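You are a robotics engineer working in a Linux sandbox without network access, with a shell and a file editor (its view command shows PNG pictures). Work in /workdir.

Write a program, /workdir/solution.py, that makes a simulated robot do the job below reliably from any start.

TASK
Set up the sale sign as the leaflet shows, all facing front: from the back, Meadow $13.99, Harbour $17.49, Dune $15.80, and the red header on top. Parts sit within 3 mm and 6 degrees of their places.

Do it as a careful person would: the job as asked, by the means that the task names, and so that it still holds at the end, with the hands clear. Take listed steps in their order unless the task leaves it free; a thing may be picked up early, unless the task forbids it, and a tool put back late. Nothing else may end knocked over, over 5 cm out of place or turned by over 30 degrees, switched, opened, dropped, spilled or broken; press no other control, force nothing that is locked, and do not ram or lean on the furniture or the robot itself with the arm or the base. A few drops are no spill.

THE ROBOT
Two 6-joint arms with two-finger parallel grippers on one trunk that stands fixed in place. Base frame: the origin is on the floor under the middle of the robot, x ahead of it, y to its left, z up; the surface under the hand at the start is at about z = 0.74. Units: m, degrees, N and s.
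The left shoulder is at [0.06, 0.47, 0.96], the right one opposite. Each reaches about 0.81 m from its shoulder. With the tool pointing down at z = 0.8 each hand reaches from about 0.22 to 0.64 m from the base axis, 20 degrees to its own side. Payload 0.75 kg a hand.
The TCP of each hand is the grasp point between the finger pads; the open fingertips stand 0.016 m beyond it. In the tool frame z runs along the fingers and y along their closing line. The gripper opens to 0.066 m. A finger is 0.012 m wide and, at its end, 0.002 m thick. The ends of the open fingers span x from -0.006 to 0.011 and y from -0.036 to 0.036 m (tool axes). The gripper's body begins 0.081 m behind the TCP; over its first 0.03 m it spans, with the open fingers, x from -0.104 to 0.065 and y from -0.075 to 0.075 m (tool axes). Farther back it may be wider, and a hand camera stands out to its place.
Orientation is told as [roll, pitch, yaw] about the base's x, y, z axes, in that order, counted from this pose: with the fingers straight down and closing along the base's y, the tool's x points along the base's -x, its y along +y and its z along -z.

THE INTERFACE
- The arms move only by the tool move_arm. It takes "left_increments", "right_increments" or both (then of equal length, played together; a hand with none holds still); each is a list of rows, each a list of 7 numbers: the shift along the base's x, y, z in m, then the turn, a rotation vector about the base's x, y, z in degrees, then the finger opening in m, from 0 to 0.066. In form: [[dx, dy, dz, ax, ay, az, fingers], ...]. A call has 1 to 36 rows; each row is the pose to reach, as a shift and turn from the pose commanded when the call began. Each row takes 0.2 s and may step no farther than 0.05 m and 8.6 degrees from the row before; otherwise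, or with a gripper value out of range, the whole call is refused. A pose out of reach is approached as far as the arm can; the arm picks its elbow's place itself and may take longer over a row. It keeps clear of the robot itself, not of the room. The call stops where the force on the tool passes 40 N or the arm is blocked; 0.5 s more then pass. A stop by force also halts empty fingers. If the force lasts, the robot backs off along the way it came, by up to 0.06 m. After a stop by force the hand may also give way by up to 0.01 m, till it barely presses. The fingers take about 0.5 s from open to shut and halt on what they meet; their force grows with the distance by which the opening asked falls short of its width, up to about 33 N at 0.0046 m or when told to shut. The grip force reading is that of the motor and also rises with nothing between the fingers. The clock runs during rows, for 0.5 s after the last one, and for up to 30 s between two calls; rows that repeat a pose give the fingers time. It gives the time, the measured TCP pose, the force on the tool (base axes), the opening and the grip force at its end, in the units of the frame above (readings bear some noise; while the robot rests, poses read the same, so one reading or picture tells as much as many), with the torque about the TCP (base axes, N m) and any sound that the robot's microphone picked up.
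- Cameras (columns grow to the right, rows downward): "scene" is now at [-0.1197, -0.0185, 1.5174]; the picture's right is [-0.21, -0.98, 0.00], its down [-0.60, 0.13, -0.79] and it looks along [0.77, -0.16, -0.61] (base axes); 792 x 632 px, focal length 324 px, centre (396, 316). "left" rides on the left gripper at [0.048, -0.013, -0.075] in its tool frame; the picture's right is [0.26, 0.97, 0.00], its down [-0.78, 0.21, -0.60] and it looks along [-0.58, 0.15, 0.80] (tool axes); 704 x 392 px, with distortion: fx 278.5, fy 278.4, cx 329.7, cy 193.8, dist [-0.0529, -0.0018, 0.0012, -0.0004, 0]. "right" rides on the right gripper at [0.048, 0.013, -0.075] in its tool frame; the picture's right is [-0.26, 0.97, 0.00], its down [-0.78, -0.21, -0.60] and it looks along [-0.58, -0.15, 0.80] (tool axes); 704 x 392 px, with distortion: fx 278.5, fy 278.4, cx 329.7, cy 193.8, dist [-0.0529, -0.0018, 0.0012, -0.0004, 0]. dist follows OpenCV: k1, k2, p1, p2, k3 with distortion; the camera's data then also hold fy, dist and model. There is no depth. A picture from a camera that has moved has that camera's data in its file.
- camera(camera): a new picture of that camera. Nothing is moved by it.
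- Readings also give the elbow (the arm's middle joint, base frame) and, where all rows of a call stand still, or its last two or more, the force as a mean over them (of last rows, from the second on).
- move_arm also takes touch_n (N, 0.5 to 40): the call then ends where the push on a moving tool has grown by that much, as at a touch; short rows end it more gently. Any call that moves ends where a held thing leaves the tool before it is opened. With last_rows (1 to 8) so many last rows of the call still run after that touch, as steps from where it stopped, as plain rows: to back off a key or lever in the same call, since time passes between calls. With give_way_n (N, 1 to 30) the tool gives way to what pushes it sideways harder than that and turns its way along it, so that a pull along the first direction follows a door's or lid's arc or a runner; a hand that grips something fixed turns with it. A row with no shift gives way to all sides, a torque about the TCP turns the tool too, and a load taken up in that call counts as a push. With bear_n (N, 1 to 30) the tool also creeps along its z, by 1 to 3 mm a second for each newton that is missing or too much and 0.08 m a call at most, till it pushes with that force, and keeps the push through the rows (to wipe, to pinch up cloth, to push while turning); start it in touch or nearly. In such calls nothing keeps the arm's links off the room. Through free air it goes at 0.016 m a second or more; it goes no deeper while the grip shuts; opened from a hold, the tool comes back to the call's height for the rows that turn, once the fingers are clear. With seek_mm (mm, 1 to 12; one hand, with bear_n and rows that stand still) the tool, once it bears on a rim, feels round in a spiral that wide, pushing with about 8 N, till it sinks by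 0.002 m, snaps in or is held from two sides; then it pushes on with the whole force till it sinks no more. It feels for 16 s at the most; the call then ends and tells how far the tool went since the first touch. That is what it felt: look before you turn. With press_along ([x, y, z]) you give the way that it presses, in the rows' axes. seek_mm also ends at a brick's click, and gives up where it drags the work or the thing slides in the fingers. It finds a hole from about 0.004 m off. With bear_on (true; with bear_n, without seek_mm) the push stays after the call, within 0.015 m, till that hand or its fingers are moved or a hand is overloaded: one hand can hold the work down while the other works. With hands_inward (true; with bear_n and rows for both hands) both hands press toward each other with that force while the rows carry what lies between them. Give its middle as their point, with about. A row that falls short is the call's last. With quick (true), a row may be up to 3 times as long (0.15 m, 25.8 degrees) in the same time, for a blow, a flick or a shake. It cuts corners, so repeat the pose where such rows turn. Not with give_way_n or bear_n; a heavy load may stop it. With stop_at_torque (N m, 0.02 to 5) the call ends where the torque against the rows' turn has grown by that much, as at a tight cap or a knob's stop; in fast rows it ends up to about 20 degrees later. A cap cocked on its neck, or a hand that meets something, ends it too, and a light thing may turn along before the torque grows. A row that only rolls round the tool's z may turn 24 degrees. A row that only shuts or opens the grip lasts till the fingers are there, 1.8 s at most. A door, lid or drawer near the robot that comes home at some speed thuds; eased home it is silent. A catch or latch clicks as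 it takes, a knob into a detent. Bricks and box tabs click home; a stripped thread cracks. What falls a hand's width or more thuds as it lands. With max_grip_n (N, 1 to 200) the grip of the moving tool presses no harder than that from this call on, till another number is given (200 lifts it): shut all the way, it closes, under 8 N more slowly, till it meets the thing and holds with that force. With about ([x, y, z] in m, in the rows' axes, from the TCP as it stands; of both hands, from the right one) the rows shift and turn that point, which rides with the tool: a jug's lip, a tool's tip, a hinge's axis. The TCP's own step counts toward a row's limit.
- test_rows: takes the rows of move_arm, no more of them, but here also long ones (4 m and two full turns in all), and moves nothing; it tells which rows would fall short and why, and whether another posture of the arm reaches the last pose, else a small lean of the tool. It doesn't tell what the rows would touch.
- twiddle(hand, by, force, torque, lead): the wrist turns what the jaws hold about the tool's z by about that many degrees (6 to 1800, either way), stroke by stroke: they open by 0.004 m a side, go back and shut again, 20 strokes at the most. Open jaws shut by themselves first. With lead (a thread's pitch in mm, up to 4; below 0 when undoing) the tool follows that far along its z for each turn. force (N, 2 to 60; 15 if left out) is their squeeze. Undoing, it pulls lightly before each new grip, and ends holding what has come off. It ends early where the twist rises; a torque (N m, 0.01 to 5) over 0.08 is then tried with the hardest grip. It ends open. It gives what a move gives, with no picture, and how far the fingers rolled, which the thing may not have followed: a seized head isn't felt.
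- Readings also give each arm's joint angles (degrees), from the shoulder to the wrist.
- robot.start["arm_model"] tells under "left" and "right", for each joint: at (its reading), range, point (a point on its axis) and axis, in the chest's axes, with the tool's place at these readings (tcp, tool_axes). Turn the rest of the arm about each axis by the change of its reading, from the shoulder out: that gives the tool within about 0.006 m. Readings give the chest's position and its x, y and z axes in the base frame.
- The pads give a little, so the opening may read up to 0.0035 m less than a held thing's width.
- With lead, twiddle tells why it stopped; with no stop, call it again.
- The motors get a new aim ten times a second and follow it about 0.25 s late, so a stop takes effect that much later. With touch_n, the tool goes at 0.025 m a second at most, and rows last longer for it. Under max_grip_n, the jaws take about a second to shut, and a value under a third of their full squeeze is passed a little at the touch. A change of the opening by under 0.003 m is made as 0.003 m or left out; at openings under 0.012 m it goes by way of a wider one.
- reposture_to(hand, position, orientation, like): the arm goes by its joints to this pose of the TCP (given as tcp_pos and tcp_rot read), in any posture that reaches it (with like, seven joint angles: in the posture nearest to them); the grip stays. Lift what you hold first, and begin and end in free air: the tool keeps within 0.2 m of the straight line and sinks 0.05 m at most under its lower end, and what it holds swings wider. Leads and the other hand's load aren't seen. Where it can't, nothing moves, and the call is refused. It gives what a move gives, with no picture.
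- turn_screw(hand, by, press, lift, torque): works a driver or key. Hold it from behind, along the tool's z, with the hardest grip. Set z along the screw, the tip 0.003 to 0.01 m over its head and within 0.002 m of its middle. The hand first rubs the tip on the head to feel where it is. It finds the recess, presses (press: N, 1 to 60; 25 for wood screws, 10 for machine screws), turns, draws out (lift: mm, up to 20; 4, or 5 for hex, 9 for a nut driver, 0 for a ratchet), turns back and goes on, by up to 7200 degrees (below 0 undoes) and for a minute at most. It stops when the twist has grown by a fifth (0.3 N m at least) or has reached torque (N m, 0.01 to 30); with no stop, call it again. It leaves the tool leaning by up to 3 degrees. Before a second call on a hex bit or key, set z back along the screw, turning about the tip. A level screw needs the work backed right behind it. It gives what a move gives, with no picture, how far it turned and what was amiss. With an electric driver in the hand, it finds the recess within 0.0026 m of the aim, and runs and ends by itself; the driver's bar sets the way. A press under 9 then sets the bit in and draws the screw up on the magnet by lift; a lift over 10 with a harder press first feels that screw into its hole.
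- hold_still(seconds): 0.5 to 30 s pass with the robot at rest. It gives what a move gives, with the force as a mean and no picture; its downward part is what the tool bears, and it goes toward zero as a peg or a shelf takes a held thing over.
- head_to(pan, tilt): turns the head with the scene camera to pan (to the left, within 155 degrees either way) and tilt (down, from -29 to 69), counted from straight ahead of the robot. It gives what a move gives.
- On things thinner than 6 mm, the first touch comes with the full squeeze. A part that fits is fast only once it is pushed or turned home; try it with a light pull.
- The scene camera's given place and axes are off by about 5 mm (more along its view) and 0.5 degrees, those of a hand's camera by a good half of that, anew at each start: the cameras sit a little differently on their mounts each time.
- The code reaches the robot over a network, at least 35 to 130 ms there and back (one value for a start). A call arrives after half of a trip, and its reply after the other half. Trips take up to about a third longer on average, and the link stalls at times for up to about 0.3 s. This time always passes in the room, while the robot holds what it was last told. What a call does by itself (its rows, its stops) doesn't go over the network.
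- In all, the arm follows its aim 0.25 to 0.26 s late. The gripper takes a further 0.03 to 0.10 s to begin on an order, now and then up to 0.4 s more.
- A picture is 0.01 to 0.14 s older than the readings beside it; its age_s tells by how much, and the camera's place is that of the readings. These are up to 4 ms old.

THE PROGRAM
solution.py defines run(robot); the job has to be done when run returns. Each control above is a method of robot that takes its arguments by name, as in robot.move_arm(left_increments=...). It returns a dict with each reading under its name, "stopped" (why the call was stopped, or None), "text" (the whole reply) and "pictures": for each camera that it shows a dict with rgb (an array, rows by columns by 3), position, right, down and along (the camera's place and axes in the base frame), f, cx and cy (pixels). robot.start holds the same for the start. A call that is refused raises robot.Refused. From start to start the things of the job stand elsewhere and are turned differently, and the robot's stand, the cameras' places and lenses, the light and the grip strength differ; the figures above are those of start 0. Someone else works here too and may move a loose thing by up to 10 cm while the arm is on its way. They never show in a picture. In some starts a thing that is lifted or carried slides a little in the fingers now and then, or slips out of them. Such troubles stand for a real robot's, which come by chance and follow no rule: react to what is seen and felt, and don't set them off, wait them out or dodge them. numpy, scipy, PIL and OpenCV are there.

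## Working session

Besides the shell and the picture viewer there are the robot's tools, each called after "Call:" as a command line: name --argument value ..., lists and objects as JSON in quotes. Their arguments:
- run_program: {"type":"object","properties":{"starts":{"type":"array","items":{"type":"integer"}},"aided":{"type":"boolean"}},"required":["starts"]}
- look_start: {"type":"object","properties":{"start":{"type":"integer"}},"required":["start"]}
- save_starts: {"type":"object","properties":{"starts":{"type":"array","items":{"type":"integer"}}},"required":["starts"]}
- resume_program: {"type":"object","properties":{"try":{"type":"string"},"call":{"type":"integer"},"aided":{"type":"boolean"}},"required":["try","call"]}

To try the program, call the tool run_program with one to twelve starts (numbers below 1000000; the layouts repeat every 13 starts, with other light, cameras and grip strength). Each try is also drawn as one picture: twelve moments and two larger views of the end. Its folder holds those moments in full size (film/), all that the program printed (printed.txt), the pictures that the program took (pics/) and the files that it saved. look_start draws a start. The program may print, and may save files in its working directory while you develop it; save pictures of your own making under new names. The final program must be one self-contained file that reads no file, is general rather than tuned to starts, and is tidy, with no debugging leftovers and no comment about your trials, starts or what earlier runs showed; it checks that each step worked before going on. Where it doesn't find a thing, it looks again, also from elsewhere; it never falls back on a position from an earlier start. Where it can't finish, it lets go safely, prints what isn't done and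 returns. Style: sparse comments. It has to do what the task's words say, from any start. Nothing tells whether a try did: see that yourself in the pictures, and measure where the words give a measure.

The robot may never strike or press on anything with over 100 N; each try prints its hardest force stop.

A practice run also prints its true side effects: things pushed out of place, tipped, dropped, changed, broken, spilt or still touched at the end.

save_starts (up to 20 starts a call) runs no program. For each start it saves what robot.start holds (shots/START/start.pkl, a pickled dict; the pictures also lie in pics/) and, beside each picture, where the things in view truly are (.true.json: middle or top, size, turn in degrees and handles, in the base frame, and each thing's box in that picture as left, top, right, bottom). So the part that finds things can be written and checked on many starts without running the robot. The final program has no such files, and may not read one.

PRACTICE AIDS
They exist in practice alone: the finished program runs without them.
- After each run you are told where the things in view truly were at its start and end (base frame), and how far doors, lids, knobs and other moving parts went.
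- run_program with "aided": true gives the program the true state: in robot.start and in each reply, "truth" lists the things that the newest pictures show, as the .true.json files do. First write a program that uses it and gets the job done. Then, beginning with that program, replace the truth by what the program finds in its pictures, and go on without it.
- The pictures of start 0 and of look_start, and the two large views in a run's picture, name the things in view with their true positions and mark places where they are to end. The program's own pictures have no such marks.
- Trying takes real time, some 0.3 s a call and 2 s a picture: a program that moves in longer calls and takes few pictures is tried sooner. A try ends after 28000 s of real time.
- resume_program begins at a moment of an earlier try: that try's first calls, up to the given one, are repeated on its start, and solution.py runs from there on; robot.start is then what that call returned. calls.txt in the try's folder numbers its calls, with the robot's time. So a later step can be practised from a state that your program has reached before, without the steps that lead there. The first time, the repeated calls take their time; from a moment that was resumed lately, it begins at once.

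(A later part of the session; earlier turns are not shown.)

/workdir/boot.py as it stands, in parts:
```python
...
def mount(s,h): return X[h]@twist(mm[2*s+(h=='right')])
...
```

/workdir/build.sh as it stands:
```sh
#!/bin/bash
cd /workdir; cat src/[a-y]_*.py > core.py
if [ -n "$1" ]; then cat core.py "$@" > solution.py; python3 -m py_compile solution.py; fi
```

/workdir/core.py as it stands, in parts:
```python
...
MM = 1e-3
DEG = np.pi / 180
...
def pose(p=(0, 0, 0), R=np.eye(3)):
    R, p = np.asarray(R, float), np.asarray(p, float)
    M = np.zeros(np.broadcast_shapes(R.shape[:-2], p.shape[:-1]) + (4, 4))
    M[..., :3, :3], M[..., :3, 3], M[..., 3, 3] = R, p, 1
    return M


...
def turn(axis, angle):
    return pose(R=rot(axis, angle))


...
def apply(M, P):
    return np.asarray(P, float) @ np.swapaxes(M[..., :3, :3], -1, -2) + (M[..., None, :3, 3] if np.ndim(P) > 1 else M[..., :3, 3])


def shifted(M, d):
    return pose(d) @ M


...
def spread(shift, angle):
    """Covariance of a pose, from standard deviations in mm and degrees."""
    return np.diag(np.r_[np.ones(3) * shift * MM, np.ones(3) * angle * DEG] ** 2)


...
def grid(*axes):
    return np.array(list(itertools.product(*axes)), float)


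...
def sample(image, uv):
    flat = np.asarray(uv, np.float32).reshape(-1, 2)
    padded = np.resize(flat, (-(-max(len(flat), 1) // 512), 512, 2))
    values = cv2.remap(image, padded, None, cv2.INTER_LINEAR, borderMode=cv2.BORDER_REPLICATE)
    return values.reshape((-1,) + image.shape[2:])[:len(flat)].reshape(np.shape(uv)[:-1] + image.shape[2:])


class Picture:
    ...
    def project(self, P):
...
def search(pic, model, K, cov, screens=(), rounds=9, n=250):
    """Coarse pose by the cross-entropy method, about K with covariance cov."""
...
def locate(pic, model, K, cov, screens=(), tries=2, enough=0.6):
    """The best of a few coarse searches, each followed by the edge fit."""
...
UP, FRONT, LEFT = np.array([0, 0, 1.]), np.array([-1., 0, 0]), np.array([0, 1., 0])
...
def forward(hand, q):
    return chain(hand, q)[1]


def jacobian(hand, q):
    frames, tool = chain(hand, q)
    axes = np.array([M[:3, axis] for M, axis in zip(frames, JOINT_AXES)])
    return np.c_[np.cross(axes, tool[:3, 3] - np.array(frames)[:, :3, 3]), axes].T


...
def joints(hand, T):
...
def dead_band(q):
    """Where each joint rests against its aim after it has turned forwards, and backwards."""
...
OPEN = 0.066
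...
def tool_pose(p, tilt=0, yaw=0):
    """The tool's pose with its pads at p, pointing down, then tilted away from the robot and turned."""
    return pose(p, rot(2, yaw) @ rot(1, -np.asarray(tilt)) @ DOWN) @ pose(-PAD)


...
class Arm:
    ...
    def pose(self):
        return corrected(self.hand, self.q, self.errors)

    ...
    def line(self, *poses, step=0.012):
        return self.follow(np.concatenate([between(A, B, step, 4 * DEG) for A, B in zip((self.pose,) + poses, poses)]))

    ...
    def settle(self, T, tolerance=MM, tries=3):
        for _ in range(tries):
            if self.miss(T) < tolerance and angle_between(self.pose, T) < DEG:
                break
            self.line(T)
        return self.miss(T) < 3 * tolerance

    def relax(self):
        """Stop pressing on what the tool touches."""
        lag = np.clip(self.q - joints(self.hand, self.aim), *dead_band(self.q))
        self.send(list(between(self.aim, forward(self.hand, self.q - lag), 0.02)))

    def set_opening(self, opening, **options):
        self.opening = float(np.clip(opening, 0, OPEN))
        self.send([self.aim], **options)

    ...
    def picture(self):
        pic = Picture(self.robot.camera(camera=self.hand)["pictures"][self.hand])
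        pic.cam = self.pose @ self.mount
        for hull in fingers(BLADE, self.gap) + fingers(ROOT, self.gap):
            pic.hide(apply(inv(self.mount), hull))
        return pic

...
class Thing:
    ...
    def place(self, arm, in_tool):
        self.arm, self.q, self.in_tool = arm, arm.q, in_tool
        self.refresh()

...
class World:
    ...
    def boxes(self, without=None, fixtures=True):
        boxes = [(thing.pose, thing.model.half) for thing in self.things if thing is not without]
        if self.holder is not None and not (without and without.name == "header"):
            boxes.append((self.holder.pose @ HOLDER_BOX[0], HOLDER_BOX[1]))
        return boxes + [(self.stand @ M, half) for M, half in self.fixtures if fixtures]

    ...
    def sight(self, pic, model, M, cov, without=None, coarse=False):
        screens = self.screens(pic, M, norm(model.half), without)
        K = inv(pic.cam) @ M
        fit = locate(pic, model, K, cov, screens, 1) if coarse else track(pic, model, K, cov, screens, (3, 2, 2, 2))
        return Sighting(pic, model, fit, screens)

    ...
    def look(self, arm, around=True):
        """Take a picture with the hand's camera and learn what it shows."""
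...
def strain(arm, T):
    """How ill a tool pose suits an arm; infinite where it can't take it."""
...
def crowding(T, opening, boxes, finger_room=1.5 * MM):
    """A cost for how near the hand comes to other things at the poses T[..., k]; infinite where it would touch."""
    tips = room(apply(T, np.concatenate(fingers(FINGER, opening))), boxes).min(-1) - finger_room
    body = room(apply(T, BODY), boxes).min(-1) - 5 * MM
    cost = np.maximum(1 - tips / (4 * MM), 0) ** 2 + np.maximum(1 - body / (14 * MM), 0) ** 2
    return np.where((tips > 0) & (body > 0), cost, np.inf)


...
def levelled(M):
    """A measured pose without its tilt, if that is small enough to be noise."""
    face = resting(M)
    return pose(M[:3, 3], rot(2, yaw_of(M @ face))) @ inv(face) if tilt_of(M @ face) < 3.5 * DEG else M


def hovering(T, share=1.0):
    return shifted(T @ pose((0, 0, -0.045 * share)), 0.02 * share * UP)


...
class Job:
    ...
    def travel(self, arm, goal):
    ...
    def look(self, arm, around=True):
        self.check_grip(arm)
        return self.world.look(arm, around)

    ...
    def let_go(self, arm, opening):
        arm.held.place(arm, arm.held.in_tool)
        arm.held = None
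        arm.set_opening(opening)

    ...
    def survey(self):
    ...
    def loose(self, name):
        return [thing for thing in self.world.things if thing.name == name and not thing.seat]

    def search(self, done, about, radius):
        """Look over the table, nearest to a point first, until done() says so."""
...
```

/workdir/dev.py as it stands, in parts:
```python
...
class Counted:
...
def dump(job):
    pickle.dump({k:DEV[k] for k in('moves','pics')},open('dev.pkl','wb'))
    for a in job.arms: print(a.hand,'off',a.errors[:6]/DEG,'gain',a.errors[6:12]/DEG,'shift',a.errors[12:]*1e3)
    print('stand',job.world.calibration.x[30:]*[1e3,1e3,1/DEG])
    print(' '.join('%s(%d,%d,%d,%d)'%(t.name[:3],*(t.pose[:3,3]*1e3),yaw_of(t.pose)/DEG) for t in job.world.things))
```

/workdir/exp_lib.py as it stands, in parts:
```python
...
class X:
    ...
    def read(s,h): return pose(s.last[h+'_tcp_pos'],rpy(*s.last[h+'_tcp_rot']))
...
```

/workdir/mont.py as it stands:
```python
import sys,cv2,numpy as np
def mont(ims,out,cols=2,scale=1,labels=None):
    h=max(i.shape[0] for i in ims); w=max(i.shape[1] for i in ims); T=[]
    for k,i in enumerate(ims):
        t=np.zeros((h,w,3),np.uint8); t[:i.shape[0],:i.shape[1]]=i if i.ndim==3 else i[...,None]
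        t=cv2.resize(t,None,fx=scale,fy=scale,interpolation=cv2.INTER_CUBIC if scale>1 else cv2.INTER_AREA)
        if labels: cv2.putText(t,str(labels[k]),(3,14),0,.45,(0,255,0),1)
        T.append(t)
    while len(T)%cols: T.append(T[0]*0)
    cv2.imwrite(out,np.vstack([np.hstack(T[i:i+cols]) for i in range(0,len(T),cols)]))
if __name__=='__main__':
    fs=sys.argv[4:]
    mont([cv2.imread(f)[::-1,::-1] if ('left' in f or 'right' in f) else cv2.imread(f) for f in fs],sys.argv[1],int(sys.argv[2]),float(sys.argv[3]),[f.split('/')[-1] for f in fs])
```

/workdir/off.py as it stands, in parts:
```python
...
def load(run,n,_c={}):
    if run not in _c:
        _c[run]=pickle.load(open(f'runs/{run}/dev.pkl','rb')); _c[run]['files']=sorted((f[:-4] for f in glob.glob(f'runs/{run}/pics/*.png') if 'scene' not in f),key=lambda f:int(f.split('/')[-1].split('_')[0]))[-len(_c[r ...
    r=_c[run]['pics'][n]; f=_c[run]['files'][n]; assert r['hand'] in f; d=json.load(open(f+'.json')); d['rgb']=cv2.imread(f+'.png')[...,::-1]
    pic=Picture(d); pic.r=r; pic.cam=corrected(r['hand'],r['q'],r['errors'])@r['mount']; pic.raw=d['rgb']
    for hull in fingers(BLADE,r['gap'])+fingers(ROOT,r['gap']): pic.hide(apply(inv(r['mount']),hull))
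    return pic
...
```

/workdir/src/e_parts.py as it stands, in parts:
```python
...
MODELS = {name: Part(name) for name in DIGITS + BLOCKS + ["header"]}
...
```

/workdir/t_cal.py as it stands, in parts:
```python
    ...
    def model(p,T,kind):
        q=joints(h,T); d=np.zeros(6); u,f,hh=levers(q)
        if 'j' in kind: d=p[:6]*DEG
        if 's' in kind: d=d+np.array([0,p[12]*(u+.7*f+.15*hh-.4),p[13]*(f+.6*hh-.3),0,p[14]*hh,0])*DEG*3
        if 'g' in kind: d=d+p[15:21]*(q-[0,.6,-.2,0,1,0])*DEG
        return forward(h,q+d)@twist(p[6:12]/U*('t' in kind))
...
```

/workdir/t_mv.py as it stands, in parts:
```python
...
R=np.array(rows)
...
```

```bash
cd /workdir && grep -A1 -E "mv r n1[1-9] " runs/010_start0/printed.txt | grep -o "H.* off.*" | sed 's/ G.*off/ /' | awk '{printf "%s ", $1; $1="";$2=""; print}' | tr -d '[]' | awk '$4<14 {printf "%s(%s,%s|%s) ",$1,$4,$5,$6}'; echo; grep -v "    mv" runs/010_start0/printed.txt | cut -c1-150 | awk '/===== 3/{exit} {a[NR]=$0} END{for(i=NR-12;i<=NR;i++)print a[i]}'; grep -c TEXT runs/010_start0/printed.txt; grep TEXT runs/010_start0/printed.txt | head -3
```

```text
H1(3.4,1.1|-0.3) H1(3.1,1.|-0.3) H1(2.8,0.9|-0.4) H1(3.6,0.5|-0.3) H1(4.9,0.7|-0.3) H1(5.3,0.6|-0.3) H1(4.,0.8|-0.2) H1(3.6,0.5|-0.3) H1(4.8,0.4|-0.2) H1(3.,0.6|-0.4) H1(3.6,0.6|-0.5) H1(3.2,0.5|-0.4) H1(4.8,0.8|-0.4) H1(3.5,0.9|-0.3) H1(2.7,0.9|-0.2) H1(3.6,1.1|-0.5) H1(5.7,1.1|-0.5) H1(3.7,0.9|-0.5) H1(3.2,-0.1|-0.1) H1(4.2,-0.3|-0.1) H1(2.7,0.1|-0.2) H1(8.2,-0.2|-0.8) H1(7.4,1.1|-0.1) H1(8.2,-0.2|-0.8) H3(4.1,0.9|-0.4) H3(3.8,0.9|-0.4) H3(3.2,1.|-0.3) H3(3.,1.|0.1) Hdun(2.,-0.3|-1.6) Hdun(2.1,-0.|0.2) Hdun(0.3,-0.2|0.4) Hdun(1.,0.1|-0.5) Hdun(1.4,-0.8|-0.7) Hdun(1.,-0.6|1.2) Hdun(1.2,-0.1|0.8) Hdun(0.9,-0.|-1.1) Hdun(0.5,-0.2|1.) Hdun(0.8,-0.1|0.8) Hdun(0.5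,-0.4|-0.3) Hdun(-0.1,-0.7|-0.2) Hdun(1.2,-0.5|-1.) Hdun(1.2,-0.3|0.7) Hdun(1.6,-0.3|0.6) Hdun(0.1,-0.5|-0.3) H0(1.,0.3|-0.9) 
L111 c402 r S0.87/445 H1 0.92/0.83 G[-1.5  0.2  0.6] y-0.2 r0.1 t35.4 gap25.0 [] off[-0.2 -0.5 18.   9.9 -9.7 -0.1]
L112 c405 r S0.85/430 H1 0.92/0.83 G[-1.7  0.3  0.7] y0.4 r0.7 t35.2 gap25.0 [] off[ 0.4 -2.3  8.2 -0.2 -0.8 -0.3]
L113 c409 r S0.92/496 H1 0.93/0.85 G[-1.4  0.2  0.6] y0.1 r0.2 t35.3 gap25.0 [] off[-0.4 -0.3 35.3 10.4 -9.6  0.1]
L114 c411 r S0.86/442 H1 0.92/0.84 G[-1.5  0.2  0.6] y-0.0 r0.2 t35.4 gap25.0 [] off[ 0.  -1.3 17.7 10.1 -9.3 -0.1]
L115 c416 r S0.85/412 H1 0.93/0.81 G[ 0.3 -0.3 -0. ] y-0.1 r-0.6 t35.6 gap25.0 [] off[-2.  -0.   7.4  1.1 -0.1  0.3]
L116 c420 r S0.91/497 H1 0.93/0.82 G[-1.3  0.1  0.5] y0.2 r-0.0 t35.3 gap25.0 [] off[  0.5  -0.8  34.5   9.7 -10.   -0.7]
L117 c422 r S0.87/447 H1 0.92/0.83 G[-1.5  0.2  0.6] y0.0 r0.1 t35.4 gap25.0 [] off[-0.1  0.6 18.3  9.8 -9.8 -0. ]
L118 c427 r S0.85/430 H1 0.93/0.80 G[-1.7  0.4  0.7] y0.5 r0.7 t35.2 gap25.0 [] off[ 0.4 -2.3  8.2 -0.2 -0.8 -0.5]
  -- set_down c429
L119 c431 r H1 0.89/0.80 G[-1.6  0.2  0.7] y0.4 r0.2 t35.3 gap25.0 [2]
L120 c436 r [2 9 1 1]
False

0
```

```bash
cd /workdir && awk '/^L110 /,/^L115 /' runs/010_start0/printed.txt | cut -c1-140;  awk '/^L127 /,/^L129 /' runs/010_start0/printed.txt | cut -c1-140; python3 - <<'EOF'
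from off import *
M=pickle.load(open('runs/010_start0/dev.pkl','rb'))['moves']
n=0
for h,q0,a0,path,aim,q,held in M:
    if held=='1' and 10<len(path)<17 and q[1]>55*DEG and n<4: n+=1; print(path[-1]/DEG,joints(h,aim)/DEG,q/DEG)
EOF
```

```text
L110 c400 r S0.90/492 H1 0.93/0.82 G[-1.5  0.2  0.6] y-0.2 r-0.1 t35.3 gap25.0 [] off[-0.2 -1.4 33.  10.  -9.9 -0.1]
    mv r n2 to [ 623 -105  821] err [-0.3 -0.7  1.7] 0.1deg q [ 39  52 -26 -44  28  79]
L111 c402 r S0.87/445 H1 0.92/0.83 G[-1.5  0.2  0.6] y-0.2 r0.1 t35.4 gap25.0 [] off[-0.2 -0.5 18.   9.9 -9.7 -0.1]
    mv r n1 to [ 623 -105  819] err [-0.1  0.5 -0.6] 0.1deg q [ 39  53 -26 -45  27  80]
    mv r n13 to [ 624 -104  805] err [1.6 0.3 9.2] 0.7deg q [ 39  60 -44 -27  47  56]
L112 c405 r S0.85/430 H1 0.92/0.83 G[-1.7  0.3  0.7] y0.4 r0.7 t35.2 gap25.0 [] off[ 0.4 -2.3  8.2 -0.2 -0.8 -0.3]
    mv r n2 to [ 625 -104  834] err [-1.5 -0.5  0.8] 0.3deg q [ 39  58 -44 -26  49  54]
    mv r n12 to [ 623 -104  838] err [-0.4 -1.2  1.1] 0.5deg q [ 38  50 -25 -40  28  75]
L113 c409 r S0.92/496 H1 0.93/0.85 G[-1.4  0.2  0.6] y0.1 r0.2 t35.3 gap25.0 [] off[-0.4 -0.3 35.3 10.4 -9.6  0.1]
    mv r n2 to [ 623 -105  821] err [-0.4 -1.5  1.4] 0.6deg q [ 38  52 -25 -43  27  78]
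L114 c411 r S0.86/442 H1 0.92/0.84 G[-1.5  0.2  0.6] y-0.0 r0.2 t35.4 gap25.0 [] off[ 0.  -1.3 17.7 10.1 -9.3 -0.1]
    mv r n1 to [ 623 -105  819] err [-0.5  1.4 -0.7] 0.5deg q [ 39  53 -25 -46  26  81]
    mv r n1 to [ 623 -105  819] err [-1.1 -1.4 -2.5] 0.4deg q [ 38  53 -25 -45  27  80]
    mv r n1 to [ 623 -105  819] err [-0.3 -0.1 -0.5] 0.3deg q [ 39  53 -25 -44  27  79]
    mv r n13 to [ 623 -104  805] err [1.5 1.7 7.7] 0.4deg q [ 39  60 -45 -27  47  56]
L115 c416 r S0.85/412 H1 0.93/0.81 G[ 0.3 -0.3 -0. ] y-0.1 r-0.6 t35.6 gap25.0 [] off[-2.  -0.   7.4  1.1 -0.1  0.3]
L127 c464 r S0.89/446 H3 0.93/0.80 G[-2.2  0.3  1.6] y-0.3 r0.0 t29.2 gap25.0 [] off[  0.8  -0.7  33.7   9.9 -10.4  -0. ]
    mv r n2 to [ 623 -136  822] err [-0.5 -0.  -0.9] 0.3deg q [ 35  49 -23 -28  28  62]
L128 c466 r S0.85/452 H3 0.93/0.81 G[-2.2  0.3  1.6] y-0.4 r-0.1 t29.2 gap25.0 [] off[-0.1  0.1 15.3 10.1 -9.6  0.3]
    mv r n1 to [ 623 -136  820] err [2.  0.4 0.9] 0.5deg q [ 35  50 -23 -30  27  64]
    mv r n1 to [ 623 -136  820] err [-0.3  1.8 -0.2] 0.1deg q [ 35  50 -23 -29  28  64]
    mv r n1 to [ 623 -136  820] err [-1.4 -0.2 -1.9] 0.3deg q [ 35  50 -22 -29  27  64]
    mv r n12 to [ 624 -135  806] err [1.6 1.4 4.4] 0.7deg q [ 35  58 -42 -20  50  48]
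L129 c471 r S0.82/429 H3 0.92/0.87 G[-0.8 -0.2  0.9] y-0.6 r-0.6 t29.4 gap25.0 [] off[-1.5 -0.3  4.1  0.9 -0.4  0.4]
[ 39.03  61.25 -44.81 -27.91  47.28  56.51] [ 39.18  60.78 -45.66 -27.76  47.38  56.39] [ 39.03  61.04 -44.92 -27.9   47.    56.75]
[ 39.03  61.3  -44.94 -27.81  47.33  56.4 ] [ 39.18  60.83 -45.8  -27.66  47.43  56.28] [ 39.02  61.11 -45.01 -27.86  47.    56.55]
[ 39.03  61.25 -44.8  -27.93  47.22  56.49] [ 39.18  60.78 -45.65 -27.78  47.33  56.37] [ 39.07  61.01 -44.76 -28.12  46.88  56.89]
[ 39.04  61.7  -45.82 -27.34  48.31  56.34] [ 39.19  61.22 -46.67 -27.19  48.41  56.22] [ 39.08  61.53 -46.   -27.5   48.08  56.19]
```

```bash
cd /workdir && cat > t_mv2.py <<'EOF'
exec(open('t_mv.py').read().split("for nm,k in")[0])
lag=np.array([(q-joints(h,aim))/DEG for h,q0,a0,path,aim,q,held in M]); db=np.array([dead_band(m[5]) for m in M])/DEG
free=np.array([not(m[6] and 10<len(m[3])<17 and forward(m[0],m[5])[2,3]<.815) and forward(m[0],m[5])[2,3]>.775 for m in M])
last=R[:,10:16]; res=np.where((np.abs(last)>.5)&free[:,None],lag-np.where(last>0,db[:,0],db[:,1]),np.nan)
print('sd',np.nanstd(res,0),'mean',np.nanmean(res,0))
for k in(1,2,3,6): print('ac',k,np.nanmean((res[k:]-np.nanmean(res,0))*(res[:-k]-np.nanmean(res,0)),0)/np.nanvar(res,0))
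print('signed',np.nanmean(res*np.sign(last),0))
k=np.isfinite(res).all(1); print(k.sum()); print(np.corrcoef(res[k].T))
C=np.array([jacobian(M[i][0],M[i][5])@res[i]*DEG*U for i in np.flatnonzero(k)]); print('cart sd',C.std(0)); print(np.corrcoef(C.T))
# small moves: actual change against wanted change
k=[i for i,m in enumerate(M) if len(m[3])==1 and free[i]]
W=np.array([(M[i][3][-1]-M[i][1])/DEG for i in k]); A=np.array([(M[i][5]-M[i][1])/DEG for i in k])
for j in range(6): s=np.abs(W[:,j])<.06; print(j,'unwanted motion sd',A[s,j].std().round(2),s.sum(),'gain',((W[:,j]*A[:,j]).sum()/(W[:,j]**2).sum()).round(2))
EOF
python3 t_mv2.py 010_start0
```

```text
sd [0.12 0.22 0.35 0.37 0.29 0.38] mean [ 0.02  0.07 -0.03  0.03 -0.01  0.  ]
ac 1 [0.13 0.42 0.36 0.29 0.12 0.07]
ac 2 [ 0.09  0.06  0.24  0.12  0.18 -0.03]
ac 3 [ 0.01  0.3   0.31 -0.03  0.35 -0.15]
ac 6 [ 0.05  0.33  0.03  0.11  0.23 -0.  ]
signed [-0.01 -0.07 -0.05 -0.05  0.04 -0.02]
18
[[ 1.    0.19 -0.18 -0.44  0.11  0.46]
 [ 0.19  1.   -0.84 -0.11  0.45  0.13]
 [-0.18 -0.84  1.    0.17 -0.8  -0.13]
 [-0.44 -0.11  0.17  1.   -0.25 -0.93]
 [ 0.11  0.45 -0.8  -0.25  1.    0.21]
 [ 0.46  0.13 -0.13 -0.93  0.21  1.  ]]
cart sd [0.92 0.83 1.38 0.18 0.13 0.13]
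[[ 1.    0.15  0.05  0.13 -0.29 -0.08]
 [ 0.15  1.   -0.11  0.14  0.07  0.04]
 [ 0.05 -0.11  1.    0.11 -0.29 -0.11]
 [ 0.13  0.14  0.11  1.   -0.17  0.07]
 [-0.29  0.07 -0.29 -0.17  1.    0.45]
 [-0.08  0.04 -0.11  0.07  0.45  1.  ]]
0 unwanted motion sd 0.05 64 gain 0.9
1 unwanted motion sd 0.07 30 gain 0.86
2 unwanted motion sd 0.19 23 gain 1.0
3 unwanted motion sd 0.56 5 gain 1.11
4 unwanted motion sd 0.18 26 gain 1.11
5 unwanted motion sd 0.28 8 gain 1.14
```

```bash
cd /workdir && cat > e5.py <<'EOF'
def run(robot):
    job=Job(Counted(robot)); w=job.world; DEV['verbose']=False; arm=job.arms[1]
    def trial(name,yaw,tilt,skew,roll=0,along=0,depth=10,grip_n=None):
        th=job.loose(name)[0]; print('#####',name,yaw,tilt,skew,roll,along,grip_n); half=th.model.half
        G=turn(2,yaw*DEG)@pose((along*MM,0,half[2]-depth*MM))@turn(0,roll*DEG)@tool_pose((0,0,0),tilt*DEG,skew*DEG)
        arm.opening=OPEN if name!='0' else .052
        T=levelled(th.pose)@G; print('strain',strain(arm,T),crowding(T[None],arm.opening,w.boxes(th)))
        job.travel(arm,hovering(T)); job.look(arm); T=levelled(th.pose)@G; home=levelled(th.pose)
        arm.line(hovering(T,.4),T); arm.settle(T,1.5*MM,2); arm.set_opening(0,max_grip_n=grip_n or 200); th.place(arm,inv(arm.pose)@th.pose); arm.held=th
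        arm.line(shifted(arm.pose,.04*UP))
        def lk():
            if arm.gap<.015: print('dropped'); return
            pic=arm.picture(); s=max((w.sight(pic,th.model,arm.pose@th.in_tool@turn(2,a*DEG),spread(4,8),th,True) for a in(0,skew/2,skew)),key=lambda s:s.score); th.place(arm,arm.mount@s.fit.K); w.look(arm,False)
        lk(); A=arm.pose; job.robot.hold_still(seconds=10); arm.line(shifted(A,(-.04,0,.03)),A,step=.03); lk()
        D=home@inv(th.in_tool); arm.line(shifted(D,.01*UP),shifted(D,-.003*UP)); lk(); arm.relax(); job.let_go(arm,OPEN); arm.line(hovering(arm.pose)); job.look(arm)
    try:
        print('survey',job.survey()); job.search(lambda:job.loose('0') and job.loose('dune') and job.loose('meadow'),np.array([.5,-.3,0]),.1)
        trial('0',0,42,20); trial('0',0,42,20,grip_n=8); trial('0',0,42,0,12); trial('0',0,40,40)
        trial('meadow',0,42,10); trial('meadow',0,42,0,8); trial('meadow',90,42,-25,0,-15)
    finally: dump(job)
EOF
./build.sh dev.py e5.py
```

```text
(no output)
```

Call:
run_program --starts '[0]' --aided true

```text
start 0: the program crashed; ended at 83 s after 47 calls; force stops 0; side effects: none; picture: runs/011_start0/film.png
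truly, at the start (base frame, m): dune style block middle [0.421, -0.331, 0.754], turned -61.0 degrees; harbour style block middle [0.571, -0.4, 0.754], turned -98.0 degrees; meadow style block middle [0.61, -0.319, 0.754], turned -92.0 degrees; number one cube middle [0.551, 0.14, 0.754], turned -109.0 degrees; number five cube middle [0.698, 0.146, 0.754], turned -67.0 degrees; number eight cube middle [0.639, 0.069, 0.754], turned -117.0 degrees; number zero cube middle [0.504, -0.292, 0.754], turned -84.0 degrees; number one cube middle [0.497, -0.465, 0.754], turned -65.0 degrees; number seven cube middle [0.545, 0.08, 0.754], turned -82.0 degrees; number four cube middle [0.638, 0.156, 0.754], turned -106.0 degrees; number nine cube middle [0.387, 0.057, 0.754], turned -120.0 degrees; number one cube middle [0.415, 0.232, 0.754], turned -61.0 degrees; number three cube middle [0.615, 0.297, 0.754], turned -89.0 degrees; number nine cube middle [0.48, 0.074, 0.754], turned -124.0 degrees; number nine cube middle [0.545, 0.296, 0.754], turned -120.0 degrees; sale header middle [0.677, -0.386, 0.781], turned -95.0 degrees
truly, at the end (base frame, m): dune style block middle [0.417, -0.333, 0.754], turned -57.0 degrees; harbour style block middle [0.571, -0.4, 0.754], turned -98.0 degrees; meadow style block middle [0.61, -0.319, 0.754], turned -92.0 degrees; number one cube middle [0.551, 0.14, 0.754], turned -109.0 degrees; number five cube middle [0.698, 0.146, 0.754], turned -67.0 degrees; number eight cube middle [0.639, 0.069, 0.754], turned -117.0 degrees; number zero cube middle [0.436, -0.291, 0.753], turned 118.0 degrees; number one cube middle [0.497, -0.465, 0.754], turned -65.0 degrees; number seven cube middle [0.545, 0.08, 0.754], turned -82.0 degrees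; number four cube middle [0.638, 0.156, 0.754], turned -106.0 degrees; number nine cube middle [0.387, 0.057, 0.754], turned -120.0 degrees; number one cube middle [0.415, 0.232, 0.754], turned -61.0 degrees; number three cube middle [0.615, 0.297, 0.754], turned -89.0 degrees; number nine cube middle [0.48, 0.074, 0.754], turned -124.0 degrees; number nine cube middle [0.545, 0.296, 0.754], turned -120.0 degrees; sale header middle [0.677, -0.386, 0.781], turned -95.0 degrees
L0 c11 r S0.98/1263 []
L1 c13 r S0.99/1363 []
L2 c15 r S0.97/682 [mea hea]
L3 c19 l S0.94/1408 []
L4 c21 l S0.95/1320 []
L5 c23 l S0.94/971 [4 5 8]
survey True
L6 c27 r [0 dun har]
##### 0 0 42 20 0 0 None
strain inf 0.352517616064427
L7 c29 r S0.84/781 [mea 0 har hea]
L8 c36 r S0.84/716 H0 0.88/0.88 G[2.2 0.2 2.6] y-1.9 r0.7 t40.4 gap25.0 []
L9 c40 r S0.85/679 H0 0.87/0.92 G[2.2 0.1 2.6] y-2.1 r0.4 t40.5 gap25.0 []
    TEXT ['right hand out of reach, approached as far as the arm can: row 2 (row 2: joint 4, 6 at its end (1 is at the shoulder); short by 0.005 m and 6.0 degrees)']
L10 c43 r S0.89/543 H0 0.88/0.90 G[2.2 0.1 2.6] y-2.1 r0.4 t40.3 gap25.0 []
L11 c47 r S0.90/1543 [har]
left off [ 0.1 -0.1  0.3 -1.1  0.4  1.9] gain [0. 0. 0. 0. 0. 0.] shift [ 0.3  0.6 -0.1]
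right off [ 0.5  0.1 -0.1 -1.9  1.5 -1.9] gain [0.  0.1 0.1 0.  0.  0.1] shift [-0.3 -0.1 -0.7]
stand [ 465.6 -112.4   -0.1]
mea(604,-321,753,-2) 4(633,153,753,-16) 5(694,142,752,22) 8(634,66,753,-28) dun(416,-334,752,29) har(571,-403,749,-5) hea(684,-317,779,-67)
Traceback (most recent call last):
  File "solution.py", line 1647, in run
    trial('0',0,42,20); trial('0',0,42,20,grip_n=8); trial('0',0,42,0,12); trial('0',0,40,40)
                        ~~~~~^^^^^^^^^^^^^^^^^^^^^^
  File "solution.py", line 1633, in trial
    th=job.loose(name)[0]; print('#####',name,yaw,tilt,skew,roll,along,grip_n); half=th.model.half
       ~~~~~~~~~~~~~~~^^^
IndexError: list index out of range
```

```bash
cd /workdir && cat > t_head.py <<'EOF'
from boot import *
import off
m=MODELS['header']; ims=[]; faces=[]
for s in(0,1):
  for pic in load('009',s):
    if pic.tag!='header': continue
    M=[M for k,M in pic.things if k=='header'][0]
    f=max((locate(pic,m,inv(pic.cam)@M,spread(8,3),tries=1) for _ in range(6)),key=lambda f:f.support); print(s,f.support,f.count,f.K[:3,3])
    P=grid([-3],np.arange(105,-105.1,-.5),np.arange(40,-55.1,-.5))*MM; uv=pic.project(apply(f.K,P)); im=sample(pic.rgb,uv).reshape(421,-1,3).transpose(1,0,2); fr=sample(pic.free,uv).reshape(421,-1).T
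    ims.append(im[...,::-1].astype('u1')); faces.append((im,fr,f.support,f.K))
pickle.dump(faces,open('hf.pkl','wb')); mont(ims,'v/a.png',3)
EOF
python3 t_head.py
```

```text
0 0.5984251968503937 127 [ 0.   -0.04  0.27]
0 0.9938271604938271 162 [-0.   -0.06  0.17]
0 0.6779661016949152 177 [-0.   -0.06  0.19]
1 0.9840425531914894 188 [ 0.   -0.08  0.26]
1 0.92 125 [-0.01 -0.09  0.19]
1 0.98 150 [ 0.01 -0.07  0.2 ]
```

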